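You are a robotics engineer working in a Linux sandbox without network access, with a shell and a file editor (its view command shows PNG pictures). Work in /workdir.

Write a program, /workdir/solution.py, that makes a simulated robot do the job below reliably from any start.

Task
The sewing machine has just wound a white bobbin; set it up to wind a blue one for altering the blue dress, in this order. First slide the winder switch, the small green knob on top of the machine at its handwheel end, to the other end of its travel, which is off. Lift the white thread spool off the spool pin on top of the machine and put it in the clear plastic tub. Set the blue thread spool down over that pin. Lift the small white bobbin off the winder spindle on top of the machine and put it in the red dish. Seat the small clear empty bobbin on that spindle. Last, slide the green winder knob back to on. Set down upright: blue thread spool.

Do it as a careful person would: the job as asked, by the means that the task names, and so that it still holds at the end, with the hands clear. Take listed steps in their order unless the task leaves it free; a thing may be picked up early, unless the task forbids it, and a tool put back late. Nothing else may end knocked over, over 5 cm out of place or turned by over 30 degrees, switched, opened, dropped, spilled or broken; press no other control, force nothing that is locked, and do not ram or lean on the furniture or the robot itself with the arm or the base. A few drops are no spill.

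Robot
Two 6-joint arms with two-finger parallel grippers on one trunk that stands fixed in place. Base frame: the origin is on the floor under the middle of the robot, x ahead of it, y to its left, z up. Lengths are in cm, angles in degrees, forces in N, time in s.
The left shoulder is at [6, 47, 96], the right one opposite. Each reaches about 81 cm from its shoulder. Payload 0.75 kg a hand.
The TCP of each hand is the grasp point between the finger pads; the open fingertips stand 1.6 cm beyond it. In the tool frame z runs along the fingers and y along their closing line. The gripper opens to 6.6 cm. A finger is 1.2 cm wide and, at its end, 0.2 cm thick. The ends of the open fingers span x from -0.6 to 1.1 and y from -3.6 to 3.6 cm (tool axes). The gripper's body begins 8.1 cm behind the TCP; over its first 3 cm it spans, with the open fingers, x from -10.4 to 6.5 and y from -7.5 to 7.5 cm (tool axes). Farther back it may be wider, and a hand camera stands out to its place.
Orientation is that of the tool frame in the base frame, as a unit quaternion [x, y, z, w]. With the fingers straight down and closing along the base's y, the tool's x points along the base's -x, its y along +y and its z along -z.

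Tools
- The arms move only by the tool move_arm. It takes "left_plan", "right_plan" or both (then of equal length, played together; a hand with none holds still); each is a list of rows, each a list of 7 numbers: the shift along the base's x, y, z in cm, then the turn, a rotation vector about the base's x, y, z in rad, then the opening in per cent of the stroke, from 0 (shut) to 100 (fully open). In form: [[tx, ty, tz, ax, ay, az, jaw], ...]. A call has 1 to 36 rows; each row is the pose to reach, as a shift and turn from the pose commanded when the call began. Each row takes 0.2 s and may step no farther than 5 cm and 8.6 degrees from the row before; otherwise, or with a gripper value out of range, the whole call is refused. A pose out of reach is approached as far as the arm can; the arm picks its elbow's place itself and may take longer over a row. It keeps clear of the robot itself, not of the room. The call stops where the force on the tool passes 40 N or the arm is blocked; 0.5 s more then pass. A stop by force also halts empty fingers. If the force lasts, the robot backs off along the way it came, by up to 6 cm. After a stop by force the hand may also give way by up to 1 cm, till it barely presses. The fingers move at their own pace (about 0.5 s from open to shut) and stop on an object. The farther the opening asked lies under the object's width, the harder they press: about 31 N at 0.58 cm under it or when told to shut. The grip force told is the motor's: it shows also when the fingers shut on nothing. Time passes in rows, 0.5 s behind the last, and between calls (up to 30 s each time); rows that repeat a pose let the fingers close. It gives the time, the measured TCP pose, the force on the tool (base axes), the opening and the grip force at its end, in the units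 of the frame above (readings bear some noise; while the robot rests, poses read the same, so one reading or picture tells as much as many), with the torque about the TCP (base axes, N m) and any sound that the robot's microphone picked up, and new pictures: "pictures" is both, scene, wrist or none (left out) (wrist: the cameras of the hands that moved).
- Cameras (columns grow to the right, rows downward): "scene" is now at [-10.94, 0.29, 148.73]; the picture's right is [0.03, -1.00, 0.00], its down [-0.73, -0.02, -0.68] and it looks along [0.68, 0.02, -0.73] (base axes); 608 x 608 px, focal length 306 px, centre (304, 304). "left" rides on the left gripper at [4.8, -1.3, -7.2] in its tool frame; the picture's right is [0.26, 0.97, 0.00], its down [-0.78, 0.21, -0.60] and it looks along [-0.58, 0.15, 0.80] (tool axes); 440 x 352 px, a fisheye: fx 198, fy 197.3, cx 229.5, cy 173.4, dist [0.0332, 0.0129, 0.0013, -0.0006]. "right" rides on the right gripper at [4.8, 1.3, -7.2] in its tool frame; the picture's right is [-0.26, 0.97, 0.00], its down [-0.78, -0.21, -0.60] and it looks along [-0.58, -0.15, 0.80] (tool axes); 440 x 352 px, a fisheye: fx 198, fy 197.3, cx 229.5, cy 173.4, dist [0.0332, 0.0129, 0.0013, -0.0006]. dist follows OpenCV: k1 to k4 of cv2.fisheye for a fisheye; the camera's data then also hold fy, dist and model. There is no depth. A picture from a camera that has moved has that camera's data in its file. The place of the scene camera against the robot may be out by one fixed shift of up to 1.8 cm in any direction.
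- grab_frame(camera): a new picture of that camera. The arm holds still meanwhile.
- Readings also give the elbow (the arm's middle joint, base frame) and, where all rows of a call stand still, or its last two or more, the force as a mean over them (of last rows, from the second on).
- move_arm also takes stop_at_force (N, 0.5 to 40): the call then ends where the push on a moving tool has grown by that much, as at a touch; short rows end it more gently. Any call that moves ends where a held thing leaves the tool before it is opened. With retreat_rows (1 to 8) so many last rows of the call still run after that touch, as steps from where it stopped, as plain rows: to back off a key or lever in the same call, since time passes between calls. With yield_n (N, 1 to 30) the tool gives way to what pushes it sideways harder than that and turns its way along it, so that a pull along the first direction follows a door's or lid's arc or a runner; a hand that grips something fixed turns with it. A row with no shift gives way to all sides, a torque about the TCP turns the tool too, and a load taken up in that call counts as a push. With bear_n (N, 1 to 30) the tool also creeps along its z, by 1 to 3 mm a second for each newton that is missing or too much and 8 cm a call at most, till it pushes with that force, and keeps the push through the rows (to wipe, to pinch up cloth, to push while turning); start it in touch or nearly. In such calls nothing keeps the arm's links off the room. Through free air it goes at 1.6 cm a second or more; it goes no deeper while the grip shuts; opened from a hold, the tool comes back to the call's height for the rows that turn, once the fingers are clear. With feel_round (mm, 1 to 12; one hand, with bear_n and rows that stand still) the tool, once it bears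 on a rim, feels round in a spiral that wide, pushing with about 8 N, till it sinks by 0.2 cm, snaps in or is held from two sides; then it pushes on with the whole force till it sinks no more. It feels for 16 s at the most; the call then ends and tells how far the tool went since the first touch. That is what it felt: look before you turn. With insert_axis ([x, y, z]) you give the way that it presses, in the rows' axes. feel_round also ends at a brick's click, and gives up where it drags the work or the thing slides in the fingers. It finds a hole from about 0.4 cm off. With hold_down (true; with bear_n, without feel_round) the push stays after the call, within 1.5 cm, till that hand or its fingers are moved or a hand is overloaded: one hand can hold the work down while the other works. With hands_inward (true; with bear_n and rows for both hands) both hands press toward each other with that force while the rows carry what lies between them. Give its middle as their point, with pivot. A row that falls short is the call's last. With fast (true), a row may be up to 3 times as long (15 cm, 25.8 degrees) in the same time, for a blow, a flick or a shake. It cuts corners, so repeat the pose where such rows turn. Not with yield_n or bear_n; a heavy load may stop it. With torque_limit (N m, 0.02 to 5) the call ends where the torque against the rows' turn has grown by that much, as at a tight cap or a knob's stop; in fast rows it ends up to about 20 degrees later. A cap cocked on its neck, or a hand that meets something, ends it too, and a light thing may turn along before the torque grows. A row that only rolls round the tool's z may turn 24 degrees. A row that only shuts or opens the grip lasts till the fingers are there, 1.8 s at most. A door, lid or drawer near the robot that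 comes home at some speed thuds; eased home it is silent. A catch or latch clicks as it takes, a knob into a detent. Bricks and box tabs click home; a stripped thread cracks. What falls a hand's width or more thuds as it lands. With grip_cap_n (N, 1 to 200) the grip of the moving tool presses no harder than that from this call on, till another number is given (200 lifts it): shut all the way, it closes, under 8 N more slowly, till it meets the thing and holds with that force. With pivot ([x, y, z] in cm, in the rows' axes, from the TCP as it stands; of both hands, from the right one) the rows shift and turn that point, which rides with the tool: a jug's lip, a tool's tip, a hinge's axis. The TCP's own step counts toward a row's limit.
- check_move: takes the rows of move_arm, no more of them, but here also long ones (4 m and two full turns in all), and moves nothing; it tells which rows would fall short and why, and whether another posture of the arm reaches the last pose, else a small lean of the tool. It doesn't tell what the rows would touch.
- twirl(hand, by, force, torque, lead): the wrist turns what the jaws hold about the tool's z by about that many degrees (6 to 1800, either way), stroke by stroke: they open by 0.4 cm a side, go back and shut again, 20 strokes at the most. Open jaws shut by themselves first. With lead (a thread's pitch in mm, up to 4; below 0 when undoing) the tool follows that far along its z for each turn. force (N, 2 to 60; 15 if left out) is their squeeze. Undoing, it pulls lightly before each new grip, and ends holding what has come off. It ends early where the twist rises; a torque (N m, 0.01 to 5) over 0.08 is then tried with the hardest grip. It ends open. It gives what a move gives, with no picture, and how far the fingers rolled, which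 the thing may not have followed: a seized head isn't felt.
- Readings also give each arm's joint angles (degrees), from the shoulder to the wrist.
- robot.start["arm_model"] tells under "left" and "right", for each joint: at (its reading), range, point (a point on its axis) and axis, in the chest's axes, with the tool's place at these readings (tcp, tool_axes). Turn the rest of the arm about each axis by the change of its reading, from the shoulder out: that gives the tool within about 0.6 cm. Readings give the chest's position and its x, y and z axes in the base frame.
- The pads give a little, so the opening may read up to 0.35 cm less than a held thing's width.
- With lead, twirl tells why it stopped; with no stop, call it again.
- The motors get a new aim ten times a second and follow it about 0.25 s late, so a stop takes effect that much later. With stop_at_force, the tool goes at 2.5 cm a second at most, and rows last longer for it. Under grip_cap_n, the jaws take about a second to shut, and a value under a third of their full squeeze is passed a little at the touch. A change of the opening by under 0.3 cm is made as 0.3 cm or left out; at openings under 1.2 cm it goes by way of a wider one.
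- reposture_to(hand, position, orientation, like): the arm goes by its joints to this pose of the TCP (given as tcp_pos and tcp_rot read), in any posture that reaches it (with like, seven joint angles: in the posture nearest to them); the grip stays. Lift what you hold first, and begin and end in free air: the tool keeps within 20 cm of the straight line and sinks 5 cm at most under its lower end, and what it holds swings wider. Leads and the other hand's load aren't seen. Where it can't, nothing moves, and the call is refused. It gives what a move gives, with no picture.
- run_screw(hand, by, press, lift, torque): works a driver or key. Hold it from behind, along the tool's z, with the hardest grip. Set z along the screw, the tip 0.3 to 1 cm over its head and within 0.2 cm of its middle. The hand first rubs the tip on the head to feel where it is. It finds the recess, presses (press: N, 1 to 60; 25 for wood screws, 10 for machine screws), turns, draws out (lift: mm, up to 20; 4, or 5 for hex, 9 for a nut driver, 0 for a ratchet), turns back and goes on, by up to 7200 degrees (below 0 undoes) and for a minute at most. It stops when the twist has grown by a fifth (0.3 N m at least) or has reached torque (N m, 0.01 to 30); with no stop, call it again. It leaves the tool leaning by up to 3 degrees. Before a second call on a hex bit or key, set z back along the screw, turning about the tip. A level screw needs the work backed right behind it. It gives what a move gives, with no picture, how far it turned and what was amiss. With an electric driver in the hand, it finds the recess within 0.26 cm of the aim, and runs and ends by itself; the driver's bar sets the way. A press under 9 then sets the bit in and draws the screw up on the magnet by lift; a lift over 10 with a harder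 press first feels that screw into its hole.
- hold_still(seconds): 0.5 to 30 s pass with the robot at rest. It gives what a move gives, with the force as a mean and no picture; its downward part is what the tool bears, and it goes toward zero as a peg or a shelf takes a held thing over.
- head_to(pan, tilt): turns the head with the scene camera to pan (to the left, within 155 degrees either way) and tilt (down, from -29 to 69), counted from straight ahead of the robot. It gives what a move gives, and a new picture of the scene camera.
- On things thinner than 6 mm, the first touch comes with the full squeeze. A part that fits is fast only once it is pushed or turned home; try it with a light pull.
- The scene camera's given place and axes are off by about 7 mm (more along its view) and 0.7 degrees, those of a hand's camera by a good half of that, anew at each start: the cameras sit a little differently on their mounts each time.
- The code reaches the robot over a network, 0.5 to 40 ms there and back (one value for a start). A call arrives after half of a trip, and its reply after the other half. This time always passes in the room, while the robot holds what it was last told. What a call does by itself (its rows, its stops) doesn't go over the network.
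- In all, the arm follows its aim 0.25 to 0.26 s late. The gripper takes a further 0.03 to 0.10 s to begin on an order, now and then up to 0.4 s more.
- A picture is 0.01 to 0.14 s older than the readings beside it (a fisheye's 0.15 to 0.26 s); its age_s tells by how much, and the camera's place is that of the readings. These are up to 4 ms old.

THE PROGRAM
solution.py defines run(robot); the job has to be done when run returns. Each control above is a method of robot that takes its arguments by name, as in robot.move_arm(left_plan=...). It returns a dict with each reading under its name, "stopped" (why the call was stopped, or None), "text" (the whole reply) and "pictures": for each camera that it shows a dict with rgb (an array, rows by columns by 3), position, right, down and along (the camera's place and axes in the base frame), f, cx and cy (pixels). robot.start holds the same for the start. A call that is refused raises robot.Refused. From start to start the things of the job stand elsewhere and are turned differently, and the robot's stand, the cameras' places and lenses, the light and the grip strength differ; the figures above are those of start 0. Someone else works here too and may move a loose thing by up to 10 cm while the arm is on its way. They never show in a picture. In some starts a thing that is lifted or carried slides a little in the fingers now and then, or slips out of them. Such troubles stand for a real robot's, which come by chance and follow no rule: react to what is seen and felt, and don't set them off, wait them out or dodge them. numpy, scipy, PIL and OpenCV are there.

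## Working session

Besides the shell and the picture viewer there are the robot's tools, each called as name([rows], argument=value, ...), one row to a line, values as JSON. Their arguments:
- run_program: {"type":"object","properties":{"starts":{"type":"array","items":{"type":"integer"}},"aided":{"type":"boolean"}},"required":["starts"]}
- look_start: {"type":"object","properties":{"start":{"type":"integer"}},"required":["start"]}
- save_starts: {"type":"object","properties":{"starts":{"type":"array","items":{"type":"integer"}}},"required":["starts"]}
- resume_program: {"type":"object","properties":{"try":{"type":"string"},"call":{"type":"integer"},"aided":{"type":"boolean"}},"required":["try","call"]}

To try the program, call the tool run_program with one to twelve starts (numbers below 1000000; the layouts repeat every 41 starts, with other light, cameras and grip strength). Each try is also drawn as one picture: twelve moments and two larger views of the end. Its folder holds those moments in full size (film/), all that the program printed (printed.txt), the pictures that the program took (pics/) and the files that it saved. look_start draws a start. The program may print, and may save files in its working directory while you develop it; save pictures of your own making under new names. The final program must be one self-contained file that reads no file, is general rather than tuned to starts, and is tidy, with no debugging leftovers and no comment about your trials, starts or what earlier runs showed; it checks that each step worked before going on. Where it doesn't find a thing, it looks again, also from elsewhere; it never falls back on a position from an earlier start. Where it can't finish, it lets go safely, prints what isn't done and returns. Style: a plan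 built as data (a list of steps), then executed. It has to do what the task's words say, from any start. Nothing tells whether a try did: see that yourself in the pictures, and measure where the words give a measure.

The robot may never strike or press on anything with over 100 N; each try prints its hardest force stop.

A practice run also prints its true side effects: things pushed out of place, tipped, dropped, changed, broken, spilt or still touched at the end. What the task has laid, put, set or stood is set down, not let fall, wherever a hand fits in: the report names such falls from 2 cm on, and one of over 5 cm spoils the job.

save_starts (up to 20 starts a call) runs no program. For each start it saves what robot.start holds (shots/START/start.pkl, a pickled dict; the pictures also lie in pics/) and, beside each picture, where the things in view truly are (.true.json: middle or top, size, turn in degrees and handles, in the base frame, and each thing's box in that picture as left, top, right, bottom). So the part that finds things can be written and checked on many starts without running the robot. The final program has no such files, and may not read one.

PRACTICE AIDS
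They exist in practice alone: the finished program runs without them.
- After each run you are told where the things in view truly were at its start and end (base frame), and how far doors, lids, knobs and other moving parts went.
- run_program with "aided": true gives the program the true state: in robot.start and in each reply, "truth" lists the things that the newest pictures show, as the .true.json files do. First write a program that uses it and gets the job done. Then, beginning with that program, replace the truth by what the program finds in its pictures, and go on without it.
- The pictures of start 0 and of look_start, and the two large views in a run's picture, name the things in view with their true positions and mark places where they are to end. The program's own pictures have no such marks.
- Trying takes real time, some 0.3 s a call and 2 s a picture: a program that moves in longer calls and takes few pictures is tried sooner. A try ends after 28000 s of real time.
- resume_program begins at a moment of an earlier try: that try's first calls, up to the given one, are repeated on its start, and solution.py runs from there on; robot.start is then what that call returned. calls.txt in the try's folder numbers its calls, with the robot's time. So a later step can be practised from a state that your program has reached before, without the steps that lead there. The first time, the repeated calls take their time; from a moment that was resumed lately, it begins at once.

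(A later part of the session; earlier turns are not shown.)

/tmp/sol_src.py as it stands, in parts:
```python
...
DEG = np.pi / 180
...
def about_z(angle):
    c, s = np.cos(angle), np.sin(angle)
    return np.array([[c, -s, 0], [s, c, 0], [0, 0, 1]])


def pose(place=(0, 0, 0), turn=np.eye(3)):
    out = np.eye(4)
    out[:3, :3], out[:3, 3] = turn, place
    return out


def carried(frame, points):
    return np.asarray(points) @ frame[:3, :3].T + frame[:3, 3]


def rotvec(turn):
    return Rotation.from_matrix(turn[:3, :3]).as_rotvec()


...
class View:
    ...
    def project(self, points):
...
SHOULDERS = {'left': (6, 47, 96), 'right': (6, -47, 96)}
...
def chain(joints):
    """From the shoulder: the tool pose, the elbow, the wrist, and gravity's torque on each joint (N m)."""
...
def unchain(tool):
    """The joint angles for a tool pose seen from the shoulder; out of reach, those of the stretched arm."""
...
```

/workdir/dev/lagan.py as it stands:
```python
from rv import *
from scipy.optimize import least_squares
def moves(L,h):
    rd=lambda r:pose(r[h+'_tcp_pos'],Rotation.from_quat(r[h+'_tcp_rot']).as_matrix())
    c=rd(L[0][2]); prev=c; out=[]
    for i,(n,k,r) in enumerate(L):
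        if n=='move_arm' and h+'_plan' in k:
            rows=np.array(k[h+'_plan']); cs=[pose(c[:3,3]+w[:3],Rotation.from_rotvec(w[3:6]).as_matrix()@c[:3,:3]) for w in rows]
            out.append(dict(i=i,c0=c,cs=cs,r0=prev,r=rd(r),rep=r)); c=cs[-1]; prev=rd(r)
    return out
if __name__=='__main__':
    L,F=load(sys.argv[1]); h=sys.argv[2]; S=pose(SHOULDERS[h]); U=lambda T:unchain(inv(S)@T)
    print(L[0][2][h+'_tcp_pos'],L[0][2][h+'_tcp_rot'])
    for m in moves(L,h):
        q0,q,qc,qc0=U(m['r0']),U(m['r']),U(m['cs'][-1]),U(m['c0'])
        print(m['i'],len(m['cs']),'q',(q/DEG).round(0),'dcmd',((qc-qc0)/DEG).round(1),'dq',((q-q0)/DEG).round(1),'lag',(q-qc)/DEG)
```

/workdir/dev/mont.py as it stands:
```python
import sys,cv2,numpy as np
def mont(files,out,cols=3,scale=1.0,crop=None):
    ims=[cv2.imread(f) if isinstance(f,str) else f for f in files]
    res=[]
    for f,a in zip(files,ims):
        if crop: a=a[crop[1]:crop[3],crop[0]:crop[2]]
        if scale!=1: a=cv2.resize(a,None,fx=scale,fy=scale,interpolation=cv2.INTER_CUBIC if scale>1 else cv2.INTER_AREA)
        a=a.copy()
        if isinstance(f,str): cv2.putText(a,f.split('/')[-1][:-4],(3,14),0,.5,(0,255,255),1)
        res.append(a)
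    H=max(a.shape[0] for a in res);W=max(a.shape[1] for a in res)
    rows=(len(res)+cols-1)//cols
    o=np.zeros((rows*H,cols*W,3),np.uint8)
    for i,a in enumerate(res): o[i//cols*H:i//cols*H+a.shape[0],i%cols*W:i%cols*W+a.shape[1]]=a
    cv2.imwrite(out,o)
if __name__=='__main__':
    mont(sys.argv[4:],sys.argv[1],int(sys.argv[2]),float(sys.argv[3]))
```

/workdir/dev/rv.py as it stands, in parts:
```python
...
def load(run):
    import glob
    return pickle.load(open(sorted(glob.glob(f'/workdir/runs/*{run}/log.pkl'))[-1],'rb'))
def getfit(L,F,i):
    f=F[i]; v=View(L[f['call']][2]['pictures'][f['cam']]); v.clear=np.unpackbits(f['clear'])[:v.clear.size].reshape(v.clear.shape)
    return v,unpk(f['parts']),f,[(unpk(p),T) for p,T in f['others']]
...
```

```bash
cd /workdir/dev; cat > /tmp/a.py <<'E'
import sys; sys.path.insert(0,'/workdir/dev')
from lagan import *
L,F=load('006_start4')
for h in ('left','right'):
    S=pose(SHOULDERS[h]); U=lambda T:unchain(inv(S)@T); D=[]
    for m in moves(L,h):
        q=U(m['r']); qc=U(m['cs'][-1]); T=chain(q)[0]; r=m['rep']
        J=np.array([np.r_[(chain(q+1e-5*e)[0][:3,3]-T[:3,3])/100,rotvec(chain(q+1e-5*e)[0]@inv(T))]/1e-5 for e in np.eye(6)])
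        tau=J@np.r_[r[h+'_contact_force'],r[h+'_ft_torque']]
        print(m['i'],'t',round(r['t'],1),'lag',((q-qc)/DEG)[[0,1,2,4]],'tau',tau[[0,1,2,4]],'grav',chain(q)[3][[1,2,4]],'d',m['r'][:3,3]-m['cs'][-1][:3,3])
E
python /tmp/a.py | head -42; python - <<'E'
import pickle
L,F=pickle.load(open('/workdir/runs/006_start4/log.pkl','rb')); print(L[53][2]['text'])
E
```

```text
40 t 75.2 lag [-0.14 -0.03  0.01  0.02] tau [-0.17 -0.22 -0.13  0.11] grav [2.86 3.74 0.13] d [-0.02 -0.02  0.01]
41 t 80.0 lag [ 0.16 -0.33  1.11 -0.14] tau [0.46 0.87 4.29 3.16] grav [6.36 4.35 0.56] d [-0.07  0.33 -0.5 ]
43 t 83.8 lag [-0.2  -0.59  2.29 -1.52] tau [-0.78  3.13  7.05  5.51] grav [8.21 4.22 0.56] d [-0.18 -0.12 -0.69]
45 t 85.7 lag [-0.09 -0.3   0.96 -0.87] tau [-0.34 -3.18 -2.4  -0.74] grav [8.44 4.29 0.56] d [-0.11 -0.12 -0.18]
46 t 86.8 lag [ 0.22  2.23  1.   -0.52] tau [0.79 5.14 4.12 1.52] grav [8.41 4.27 0.56] d [ 0.59 -0.31 -3.04]
47 t 88.0 lag [ 0.19  2.48  0.26 -0.47] tau [ 0.68 -1.65 -6.68 -5.61] grav [8.42 4.28 0.56] d [ 0.71 -0.38 -2.78]
49 t 89.8 lag [ 0.24 -0.4   0.59 -0.29] tau [ 0.44 -4.38 -3.59 -1.28] grav [8.56 4.32 0.55] d [0.08 0.23 0.08]
50 t 90.9 lag [ 0.21 -0.17  1.31 -0.69] tau [ 0.3  -0.85  0.22  0.79] grav [8.59 4.32 0.56] d [ 0.08  0.19 -0.63]
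51 t 92.1 lag [ 0.22  2.57  1.17 -0.6 ] tau [0.73 5.05 3.05 0.5 ] grav [8.58 4.32 0.56] d [ 0.55 -0.29 -3.57]
53 t 93.7 lag [ 0.18  2.51  0.67 -0.26] tau [ 0.61  2.99 -0.35 -1.51] grav [8.57 4.31 0.56] d [ 0.52 -0.3  -3.21]
54 t 95.4 lag [ 0.2   2.48  0.52 -0.24] tau [ 0.13  1.03 -1.91 -2.14] grav [8.57 4.31 0.56] d [ 0.54 -0.3  -3.07]
55 t 96.9 lag [ 0.18 -0.52  2.29 -1.44] tau [0.14 4.08 7.48 5.52] grav [8.59 4.28 0.56] d [ 0.04  0.13 -0.78]
57 t 109.9 lag [-0.67 -0.51  0.11  0.61] tau [-0.13 -2.14 -2.09  0.08] grav [ 5.13  3.06 -0.13] d [-0.03 -0.23  0.36]
58 t 111.2 lag [-0.7  -0.59  0.4   0.52] tau [-0.75 -2.2  -2.63 -0.2 ] grav [ 5.02  2.9  -0.17] d [-0.16 -0.29  0.26]
2 t 6.4 lag [-0.02 -0.02  0.02  0.  ] tau [ 0.15 -0.21  0.14 -0.05] grav [2.86 3.74 0.13] d [-0.01 -0.01  0.  ]
3 t 10.0 lag [-0.22 -0.46  0.21  0.2 ] tau [-0.22 -2.21 -1.61 -0.02] grav [4.24 4.36 0.55] d [-0.15 -0.21  0.15]
5 t 14.9 lag [-0.11 -0.34  1.43 -0.65] tau [2.18 2.47 6.12 5.28] grav [7.82 3.83 0.22] d [-0.08 -0.01 -0.4 ]
7 t 16.8 lag [-0.29 -0.09  0.35 -0.05] tau [-0.53 -2.69 -2.16 -0.57] grav [8.01 3.92 0.21] d [-0.01 -0.09 -0.04]
8 t 17.9 lag [-0.27  2.09  1.19 -0.51] tau [-1.87  1.38 -2.11 -2.98] grav [7.99 3.91 0.22] d [ 0.48  0.09 -2.53]
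9 t 19.2 lag [-0.19  2.37  0.07 -0.  ] tau [-2.35 -1.53 -6.23 -5.44] grav [8.03 3.96 0.21] d [ 0.45  0.16 -2.19]
10 t 20.8 lag [-0.18  2.27  0.19  0.11] tau [-1.05  1.06 -1.66 -2.47] grav [8.02 3.96 0.21] d [ 0.36  0.15 -2.17]
11 t 23.3 lag [-0.39  2.85 -0.64  0.03] tau [-2.37  0.42 -6.8  -6.61] grav [7.72 3.99 0.21] d [ 0.77  0.15 -2.14]
12 t 24.2 lag [-0.19  2.16  0.28 -0.22] tau [-1.51  0.71 -3.85 -4.06] grav [7.72 3.99 0.21] d [ 0.43  0.15 -2.06]
13 t 25.8 lag [-0.19  2.11  0.32 -0.21] tau [-1.31 -0.22 -4.48 -4.15] grav [7.71 3.99 0.21] d [ 0.41  0.14 -2.04]
14 t 27.5 lag [-0.05 -0.11  0.99 -0.42] tau [1.91 2.34 6.2  4.92] grav [7.65 3.91 0.22] d [-0.08  0.01 -0.41]
17 t 35.6 lag [-0.06 -0.51  1.68 -0.56] tau [-0.68  1.08  5.4   4.04] grav [7.38 4.38 0.6 ] d [-0.15 -0.29 -0.62]
19 t 37.9 lag [ 0.22 -0.15  1.01 -0.4 ] tau [-0.    1.25  4.56  3.06] grav [7.78 4.4  0.6 ] d [-0.19  0.   -0.52]
20 t 39.0 lag [ 0.39  2.2   0.53 -0.34] tau [ 0.75 -0.66 -5.8  -4.2 ] grav [7.75 4.4  0.6 ] d [ 0.29  0.52 -2.64]
21 t 40.2 lag [ 0.23  2.09  0.92 -0.34] tau [0.33 4.23 3.14 0.91] grav [7.74 4.4  0.6 ] d [ 0.28  0.42 -2.83]
23 t 42.0 lag [-0.02 -0.15  0.97 -0.4 ] tau [-0.7   0.02  3.3   2.74] grav [7.98 4.41 0.6 ] d [-0.06 -0.15 -0.49]
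25 t 43.6 lag [-0.05  2.34  0.39 -0.28] tau [ 0.27 -0.09 -5.51 -4.  ] grav [7.96 4.41 0.6 ] d [ 0.41  0.35 -2.75]
26 t 44.7 lag [-0.03  2.26  0.47 -0.28] tau [-0.03  2.55 -0.26 -1.14] grav [7.95 4.41 0.6 ] d [ 0.4   0.31 -2.73]
27 t 46.4 lag [-0.06  2.15  0.54 -0.38] tau [-0.01  0.41 -3.84 -2.88] grav [7.94 4.41 0.6 ] d [ 0.37  0.32 -2.64]
28 t 50.4 lag [ 0.04 -0.14  1.18 -0.67] tau [0.13 3.34 6.94 5.01] grav [8.03 4.28 0.6 ] d [ 0.06 -0.07 -0.57]
30 t 56.0 lag [ 0.01  2.52  0.25 -0.31] tau [-0.42  0.84 -4.5  -2.98] grav [8.   4.48 0.66] d [ 0.49  0.48 -2.92]
32 t 58.1 lag [-0.08  2.34  0.65 -0.57] tau [-0.34  1.65 -4.22 -2.79] grav [7.96 4.47 0.66] d [ 0.41  0.38 -2.96]
33 t 59.8 lag [-0.04 -0.33  0.33 -0.72] tau [-0.47 -5.28 -5.76 -2.28] grav [7.97 4.46 0.67] d [ 0.09 -0.11  0.31]
35 t 61.2 lag [ 0.02 -0.16  0.67 -0.79] tau [-0.33 -4.79 -5.43 -2.2 ] grav [7.97 4.46 0.67] d [ 0.02 -0.08 -0.15]
36 t 62.5 lag [ 0.08 -0.13  0.82 -0.72] tau [ 0.17 -1.66 -1.48 -0.76] grav [7.97 4.46 0.67] d [-0.04 -0.08 -0.33]
37 t 63.9 lag [ 0.07 -0.15  1.12 -0.89] tau [-0.43 -3.17 -2.93 -1.11] grav [7.97 4.46 0.67] d [-0.07 -0.11 -0.49]
38 t 65.8 lag [ 0.13  2.2   0.61 -1.26] tau [ 0.16  1.82 -3.69 -2.75] grav [7.37 4.48 0.67] d [ 0.47  0.55 -2.46]
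39 t 74.5 lag [ 0.02  1.15 -0.64 -0.15] tau [ 0.17 -0.02 -3.84 -2.6 ] grav [2.83 3.72 0.13] d [ 0.57 -0.03 -0.16]
t: 93.7
left_tcp_pos: [49.98, 1.39, 108.43]
left_tcp_rot: [0.411, 0.842, -0.142, 0.319]
left_contact_force: [10.0, -8.9, -1.6]
left_mean force: [4.86, -4.07, -4.86]
left_ft_torque: [0.23, 0.21, -0.04]
left_width: 3.4
left_grasp_force: 0.1
left_joint angles: [45.0, 31.6, 0.0, 48.7, 3.9, 59.1, -7.8]
left_elbow: [20.69, 32.3, 118.39]
right_tcp_pos: [29.75, -47.01, 116.53]
right_tcp_rot: [0.004, 1.0, 0.002, 0.002]
right_contact_force: [5.2, -1.4, 1.8]
right_mean force: [5.0, 0.01, 1.5]
right_ft_torque: [-0.04, -0.09, 0.0]
right_width: 4.28
right_grasp_force: 0.0
right_joint angles: [-0.2, -19.7, 0.0, 89.7, 0.2, 109.8, 0.2]
right_elbow: [1.51, -46.99, 126.3]
left joints allow a turn about the tool's z of: [160.0, -180.0]
chest position: [-0.01, -0.01, 96.01]
chest axes: [[1.0, 0.0, 0.0], [0.0, 1.0, 0.0], [0.0, 0.0, 1.0]]
head pan, tilt: [8.5, 44.1]
```

```bash
cd /workdir/dev; cat e3.py; cat > /tmp/a.py <<'E'
import sys; sys.path.insert(0,'/workdir/dev')
from lib import *
L=pickle.load(open('/workdir/runs/005_start4/log.pkl','rb')); h='right'
S=pose(SHOULDERS[h]); U=lambda T:unchain(inv(S)@T); p=None
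for tag,cmd,r in L[1:75]:
    qj=np.radians(np.array(r[h+'_joint angles'])[[0,1,3,4,5,6]]); qc=U(pose(*cmd[h]))
    if p is not None: print(tag,round(r['t'],1),'dc',((qc-p[0])/DEG)[[1,2,4]],'dq',((qj-p[1])/DEG)[[1,2,4]],'lag',((qj-qc)/DEG)[[1,2,4]],'z',r[h+'_tcp_pos'][2])
    p=qc,qj
E
python /tmp/a.py
```

```text
def run(robot):
    x=X(robot); h='right'; S=shoulder(h)
    def seq(qs,tag):
        p0,R0=x.cmd[h]; rows=[]
        for q in qs:
            p,R,_,_=fk(q,S); rows.append([float(v) for v in [*(p-p0),*Rot.from_matrix(R@R0.T).as_rotvec(),100]])
        r=robot.move_arm(right_plan=rows,pictures='none'); x.cmd[h]=(p,R); x.rec(tag,r)
    try:
      for P,Rr in (([52,-7,115],tool_rot(40,48)),([48,-34,88],tool_rot(70,35))):
        x.go(h,[44,-30,116],tool_rot(40,30),tag='via')
        x.go(h,P,Rr,tag='go')
        for k in range(3): x.rec('hold',robot.hold_still(seconds=1.0*(k+1)))
        q0=ik(*x.cmd[h],S); d=np.radians([.1,.35,-.25,.2,.2,.2]); q=q0.copy()
        for sgn,n in((1,12),(-1,24),(1,12)):
            for k in range(n):
                q=q+sgn*d; seq([q],'step')
        x.rec('hold',robot.hold_still(seconds=3))
        for k in range(4):
            q=q0+np.radians(np.random.RandomState(k).uniform(-.5,.5,6))
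            seq([q+d*a for a in (6,6,-5,-5,4,4,-3,-3,2,2,-1,-1,0)],'dith')
    finally:
        x.save()
go 5.1 dc [ 28.08 -28.14 -19.81] dq [ 28.  -27.4 -20. ] lag [-0.56  1.53 -0.18] z 114.44
hold 6.6 dc [0. 0. 0.] dq [ 0.1 -0.1 -0.1] lag [-0.46  1.43 -0.28] z 114.47
hold 9.1 dc [0. 0. 0.] dq [ 0.  -0.1  0. ] lag [-0.46  1.33 -0.28] z 114.51
hold 12.7 dc [0. 0. 0.] dq [ 0.1 -0.1  0. ] lag [-0.36  1.23 -0.28] z 114.52
step 13.4 dc [ 0.35 -0.25  0.2 ] dq [ 0.2  0.  -0.1] lag [-0.51  1.48 -0.58] z 114.38
step 14.1 dc [ 0.35 -0.25  0.2 ] dq [ 0.3 -0.1 -0.2] lag [-0.56  1.63 -0.98] z 114.08
step 14.8 dc [ 0.35 -0.25  0.2 ] dq [ 0.6 -0.4  0.4] lag [-0.31  1.48 -0.78] z 113.72
step 15.5 dc [ 0.35 -0.25  0.2 ] dq [ 0.4 -0.3  0.3] lag [-0.26  1.43 -0.68] z 113.51
step 16.2 dc [ 0.35 -0.25  0.2 ] dq [ 0.1 -0.2  0.1] lag [-0.51  1.48 -0.78] z 113.43
step 17.1 dc [ 0.35 -0.25  0.2 ] dq [ 0.3 -0.1  0.2] lag [-0.56  1.63 -0.78] z 113.15
step 17.8 dc [ 0.35 -0.25  0.2 ] dq [ 0.5 -0.3  0.3] lag [-0.41  1.58 -0.68] z 112.79
step 18.5 dc [ 0.35 -0.25  0.2 ] dq [ 0.3 -0.2  0. ] lag [-0.46  1.63 -0.88] z 112.64
step 19.2 dc [ 0.35 -0.25  0.2 ] dq [ 0.1 -0.1  0. ] lag [-0.71  1.78 -1.08] z 112.52
step 20.0 dc [ 0.35 -0.25  0.2 ] dq [ 0.5 -0.2  0.3] lag [-0.56  1.83 -0.98] z 112.15
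step 20.8 dc [ 0.35 -0.25  0.2 ] dq [ 0.5 -0.4  0.2] lag [-0.41  1.68 -0.98] z 111.8
step 21.5 dc [ 0.35 -0.25  0.2 ] dq [ 0.1 -0.1  0. ] lag [-0.66  1.83 -1.18] z 111.73
step 22.2 dc [-0.35  0.25 -0.2 ] dq [ 0.2 -0.1  0.4] lag [-0.11  1.48 -0.58] z 111.57
step 22.9 dc [-0.35  0.25 -0.2 ] dq [ 0.  -0.2  0.1] lag [ 0.24  1.03 -0.28] z 111.7
step 23.7 dc [-0.35  0.25 -0.2 ] dq [ 0.   0.  -0.3] lag [ 0.59  0.78 -0.38] z 111.79
step 24.4 dc [-0.35  0.25 -0.2 ] dq [ 0.   0.3 -0.3] lag [ 0.94  0.83 -0.48] z 111.66
step 25.1 dc [-0.35  0.25 -0.2 ] dq [ 0.   0.1 -0.1] lag [ 1.29  0.68 -0.38] z 111.57
step 25.8 dc [-0.35  0.25 -0.2 ] dq [ 0.   0.4 -0.4] lag [ 1.64  0.83 -0.58] z 111.36
step 26.6 dc [-0.35  0.25 -0.2 ] dq [-0.1  0.1  0.1] lag [ 1.89  0.68 -0.28] z 111.33
step 27.3 dc [-0.35  0.25 -0.2 ] dq [0. 0. 0.] lag [ 2.24  0.43 -0.08] z 111.34
step 28.0 dc [-0.35  0.25 -0.2 ] dq [-0.1  0.1 -0.1] lag [2.49 0.28 0.02] z 111.41
step 28.7 dc [-0.35  0.25 -0.2 ] dq [-0.7  0.6 -0.7] lag [ 2.14  0.63 -0.48] z 111.85
step 29.4 dc [-0.35  0.25 -0.2 ] dq [-0.3  0.3 -0.2] lag [ 2.19  0.68 -0.48] z 112.06
step 30.4 dc [-0.35  0.25 -0.2 ] dq [-0.4  0.3 -0.2] lag [ 2.14  0.73 -0.48] z 112.23
step 31.1 dc [-0.35  0.25 -0.2 ] dq [-0.1  0.   0.1] lag [ 2.39  0.48 -0.18] z 112.36
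step 31.8 dc [-0.35  0.25 -0.2 ] dq [-0.4  0.2 -0.3] lag [ 2.34  0.43 -0.28] z 112.7
step 32.5 dc [-0.35  0.25 -0.2 ] dq [-0.4  0.5 -0.4] lag [ 2.29  0.68 -0.48] z 112.93
step 33.2 dc [-0.35  0.25 -0.2 ] dq [-0.4  0.1 -0.1] lag [ 2.24  0.53 -0.38] z 113.19
step 34.0 dc [-0.35  0.25 -0.2 ] dq [-0.4  0.2  0. ] lag [ 2.19  0.48 -0.18] z 113.55
step 34.7 dc [-0.35  0.25 -0.2 ] dq [-0.4  0.5 -0.4] lag [ 2.14  0.73 -0.38] z 113.71
step 35.4 dc [-0.35  0.25 -0.2 ] dq [-0.2  0.1 -0.2] lag [ 2.29  0.58 -0.38] z 113.84
step 36.1 dc [-0.35  0.25 -0.2 ] dq [-0.2  0.1  0. ] lag [ 2.44  0.43 -0.18] z 113.96
step 36.8 dc [-0.35  0.25 -0.2 ] dq [-0.3  0.  -0.2] lag [ 2.49  0.18 -0.18] z 114.35
step 37.6 dc [-0.35  0.25 -0.2 ] dq [-0.3  0.1 -0.1] lag [ 2.54  0.03 -0.08] z 114.68
step 38.3 dc [-0.35  0.25 -0.2 ] dq [-0.5  0.5 -0.3] lag [ 2.39  0.28 -0.18] z 114.92
step 39.0 dc [-0.35  0.25 -0.2 ] dq [-0.2  0.   0. ] lag [2.54 0.03 0.02] z 115.05
step 39.7 dc [ 0.35 -0.25  0.2 ] dq [-0.2  0.3 -0.4] lag [ 1.99  0.58 -0.58] z 115.18
step 40.5 dc [ 0.35 -0.25  0.2 ] dq [0.  0.  0.2] lag [ 1.64  0.83 -0.58] z 115.17
step 41.2 dc [ 0.35 -0.25  0.2 ] dq [-0.1 -0.2  0.3] lag [ 1.19  0.88 -0.48] z 115.27
step 41.9 dc [ 0.35 -0.25  0.2 ] dq [ 0.  -0.1  0.1] lag [ 0.84  1.03 -0.58] z 115.3
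step 42.6 dc [ 0.35 -0.25  0.2 ] dq [0.  0.  0.1] lag [ 0.49  1.28 -0.68] z 115.28
step 43.3 dc [ 0.35 -0.25  0.2 ] dq [ 0.  -0.1  0. ] lag [ 0.14  1.43 -0.88] z 115.31
step 44.1 dc [ 0.35 -0.25  0.2 ] dq [ 0.  -0.1  0.1] lag [-0.21  1.58 -0.98] z 115.41
step 44.8 dc [ 0.35 -0.25  0.2 ] dq [ 0.3 -0.4  0.3] lag [-0.26  1.43 -0.88] z 115.36
step 45.5 dc [ 0.35 -0.25  0.2 ] dq [ 0.5 -0.7  0.6] lag [-0.11  0.98 -0.48] z 115.18
step 46.3 dc [ 0.35 -0.25  0.2 ] dq [ 0.1 -0.2 -0.1] lag [-0.36  1.03 -0.78] z 115.21
step 47.0 dc [ 0.35 -0.25  0.2 ] dq [ 0.7 -0.2  0.4] lag [-0.01  1.08 -0.58] z 114.6
step 47.8 dc [ 0.35 -0.25  0.2 ] dq [0.2 0.  0. ] lag [-0.16  1.33 -0.78] z 114.42
hold 51.3 dc [0. 0. 0.] dq [ 0.1 -0.2  0. ] lag [-0.06  1.13 -0.78] z 114.38
dith 54.4 dc [ 0.22  0.1  -0.08] dq [ 1.3 -0.2  0.1] lag [ 1.03  0.83 -0.61] z 113.19
dith 57.5 dc [ 0.01 -0.61 -0.28] dq [ 0.2 -0.4 -0.3] lag [ 1.22  1.03 -0.63] z 113.31
dith 60.7 dc [-0.7   0.55  0.27] dq [-1.2  0.8  0. ] lag [ 0.72  1.28 -0.9 ] z 114.0
dith 63.8 dc [ 0.68 -0.26  0.47] dq [ 1.  -0.5  0.5] lag [ 1.03  1.04 -0.88] z 113.19
via 66.3 dc [-28.29  28.35  19.42] dq [-27.7  27.2  20. ] lag [ 1.62 -0.12 -0.29] z 114.92
go 69.0 dc [ 22.92  28.45 -28.32] dq [ 20.9  29.4 -28.1] lag [-0.4   0.84 -0.07] z 88.03
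hold 70.6 dc [0. 0. 0.] dq [0. 0. 0.] lag [-0.4   0.84 -0.07] z 87.98
hold 73.1 dc [0. 0. 0.] dq [0.1 0.  0. ] lag [-0.3   0.84 -0.07] z 87.93
hold 76.6 dc [0. 0. 0.] dq [0. 0. 0.] lag [-0.3   0.84 -0.07] z 87.89
step 77.3 dc [ 0.35 -0.25  0.2 ] dq [0.2 0.  0.2] lag [-0.45  1.09 -0.07] z 87.8
step 78.1 dc [ 0.35 -0.25  0.2 ] dq [ 0.4 -0.2  0.3] lag [-0.4   1.14  0.03] z 87.62
step 78.8 dc [ 0.35 -0.25  0.2 ] dq [ 0.3 -0.2  0.1] lag [-0.45  1.19 -0.07] z 87.54
step 79.5 dc [ 0.35 -0.25  0.2 ] dq [ 0.4 -0.5  0.3] lag [-0.4   0.94  0.03] z 87.47
step 80.2 dc [ 0.35 -0.25  0.2 ] dq [0.2 0.  0.1] lag [-0.55  1.19 -0.07] z 87.38
step 80.9 dc [ 0.35 -0.25  0.2 ] dq [ 0.5 -0.3  0.1] lag [-0.4   1.14 -0.17] z 87.19
step 81.7 dc [ 0.35 -0.25  0.2 ] dq [ 0.4 -0.3  0.3] lag [-0.35  1.09 -0.07] z 87.12
step 82.4 dc [ 0.35 -0.25  0.2 ] dq [ 0.2 -0.1  0.1] lag [-0.5   1.24 -0.17] z 87.01
step 83.1 dc [ 0.35 -0.25  0.2 ] dq [ 0.5 -0.6  0.5] lag [-0.35  0.89  0.13] z 86.98
step 83.8 dc [ 0.35 -0.25  0.2 ] dq [0.3 0.  0. ] lag [-0.4   1.14 -0.07] z 86.85
step 84.5 dc [ 0.35 -0.25  0.2 ] dq [ 0.3 -0.1  0.1] lag [-0.45  1.29 -0.17] z 86.66
```

```bash
cd /workdir/dev; cat > /tmp/a.py <<'E'
import sys; sys.path.insert(0,'/workdir/dev')
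from lib import *
L=pickle.load(open('/workdir/runs/005_start4/log.pkl','rb')); h='right'
S=pose(SHOULDERS[h]); U=lambda T:unchain(inv(S)@T)
st=[(cmd,r) for tag,cmd,r in L if tag=='step']
for a,b in ((2,12),(21,36),(49,60),(68,84)):
    Q=[];C=[]
    for cmd,r in st[a:b]:
        Q.append(U(pose(r[h+'_tcp_pos'],Rotation.from_quat(r[h+'_tcp_rot']).as_matrix()))); C.append(U(pose(*cmd[h])))
    Q,C=np.array(Q),np.array(C); m=(Q-C).mean(0)
    E=[]
    for q,c in zip(Q,C):
        T,T0=chain(q-m)[0],chain(c)[0]; Rz=about_z(q[0]); E.append(np.r_[(T[:3,3]-T0[:3,3])@Rz*10,rotvec(T@inv(T0))@Rz/DEG])
    E=np.array(E); print(a,b,'joint sd',(Q-C).std(0)/DEG); print(E.T)
E
python /tmp/a.py
```

```text
2 12 joint sd [0.06 0.14 0.21 0.15 0.2  0.09]
[[ 0.59  0.53  0.04 -0.58 -0.28 -0.04 -0.41 -0.21  0.4   0.01]
 [ 0.48 -0.74 -0.24 -0.24 -0.41 -0.8   0.19  0.43  0.81  0.51]
 [-0.79 -0.56  0.98  0.53 -0.73  0.12  1.28 -0.06 -1.21  0.47]
 [ 0.14  0.09 -0.02  0.01 -0.14 -0.16 -0.16  0.16  0.01  0.06]
 [ 0.06  0.19 -0.03  0.02  0.19 -0.01 -0.16 -0.07  0.06 -0.25]
 [-0.    0.04 -0.15 -0.03 -0.03 -0.02 -0.04  0.05  0.08  0.08]]
21 36 joint sd [0.07 0.17 0.27 0.21 0.19 0.14]
[[-0.05 -0.49 -0.55 -0.04 -0.11 -0.09  0.   -0.74 -0.81  0.09  0.53  0.84  0.54  0.11  0.85]
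 [ 0.65  0.68 -0.42 -0.03 -0.36 -1.28 -0.02 -0.4   0.14  0.38  0.38  0.66  0.19 -0.52 -0.12]
 [ 0.75  0.46 -0.21 -1.26 -0.22 -0.28 -0.02  1.19  0.45 -0.56 -1.68 -0.1   0.86  0.92 -0.07]
 [-0.03  0.17  0.22 -0.02  0.16 -0.38 -0.28 -0.12  0.15  0.07 -0.09  0.11  0.03  0.16 -0.11]
 [-0.17 -0.21 -0.07  0.29  0.04  0.02 -0.03 -0.06 -0.12  0.06  0.16  0.07 -0.02 -0.04  0.05]
 [ 0.12  0.12  0.04  0.17  0.03 -0.06 -0.08  0.02 -0.08 -0.11 -0.07 -0.03 -0.01 -0.05 -0.02]]
49 60 joint sd [0.04 0.07 0.13 0.2  0.12 0.26]
[[-0.51 -0.03  0.31 -0.41 -0.04  0.61 -0.06  0.7   0.23 -0.58 -0.19]
 [ 0.33 -0.25  0.17 -0.66 -0.13  0.47 -0.05  0.32 -0.21 -0.11  0.1 ]
 [-0.19  0.04  0.36  0.48 -0.4  -0.08 -0.14  0.58  0.32 -0.54 -0.4 ]
 [-0.06 -0.15 -0.   -0.16 -0.23  0.23  0.1   0.13  0.15 -0.02  0.  ]
 [-0.07 -0.12  0.19  0.05 -0.03 -0.   -0.12  0.19  0.03  0.05 -0.16]
 [ 0.36  0.18 -0.2  -0.04  0.14 -0.15 -0.09 -0.12 -0.06 -0.12  0.09]]
68 84 joint sd [0.07 0.09 0.13 0.15 0.17 0.18]
[[-1.08 -0.43 -0.21  0.25  0.08 -0.54  0.06 -0.24 -0.2   0.17  0.51  0.4   0.33  0.57  0.31  0.05]
 [ 0.51  0.33 -0.04 -0.11 -0.66 -0.47 -0.24 -0.38  0.37 -0.5  -0.26  0.08  0.13 -0.24  0.72  0.76]
 [ 0.06  0.05  0.2   0.07  0.2   0.56  0.06 -0.28 -0.72 -0.41 -0.91  0.36  0.05 -0.46  0.62  0.61]
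 [-0.06 -0.17 -0.14 -0.08  0.04 -0.07  0.05  0.07  0.19 -0.02 -0.12 -0.    0.06  0.02  0.09  0.12]
 [ 0.03  0.12 -0.15  0.01  0.13 -0.12 -0.24  0.06  0.13  0.11 -0.14 -0.07  0.02 -0.06  0.1   0.11]
 [ 0.   -0.1   0.04  0.15  0.09  0.22 -0.17 -0.2  -0.11 -0.1   0.03  0.12 -0.13 -0.03  0.07  0.13]]
```

```bash
cd /workdir/dev; cat > /tmp/a.py <<'E'
import sys; sys.path.insert(0,'/workdir/dev')
from rv import *
L,F=load('006_start4')
def crop(call,cam,c,w,sc,g=.7):
    im=L[call][2]['pictures'][cam]['rgb'][:,:,::-1]; im=(255*(im/255.)**g).astype(np.uint8)
    return cv2.resize(im[c[1]-w:c[1]+w,c[0]-w:c[0]+w],None,fx=sc,fy=sc,interpolation=cv2.INTER_CUBIC)
def at(i,P): 
    v,_,f,_=getfit(L,F,i); return f['call'],f['cam'],v.project(carried(f['res'][0],P)).round().astype(int)
ims=[crop(*at(24,(0,0,2.3)),66,3),crop(*at(26,(0,0,2.1)),66,3),crop(*at(32,(2,8.5,31)),66,3),crop(*at(12,(0,-1,29)),50,4),crop(*at(19,(2,8.5,30.5)),50,4),crop(*at(37,(2,8.5,31)),50,4),crop(*at(10,(0,0,29)),33,6),crop(*at(40,(0,0,2.1)),50,4)]
mont(ims,'/tmp/m.png',4)
E
python /tmp/a.py
```

```text
(no output)
```

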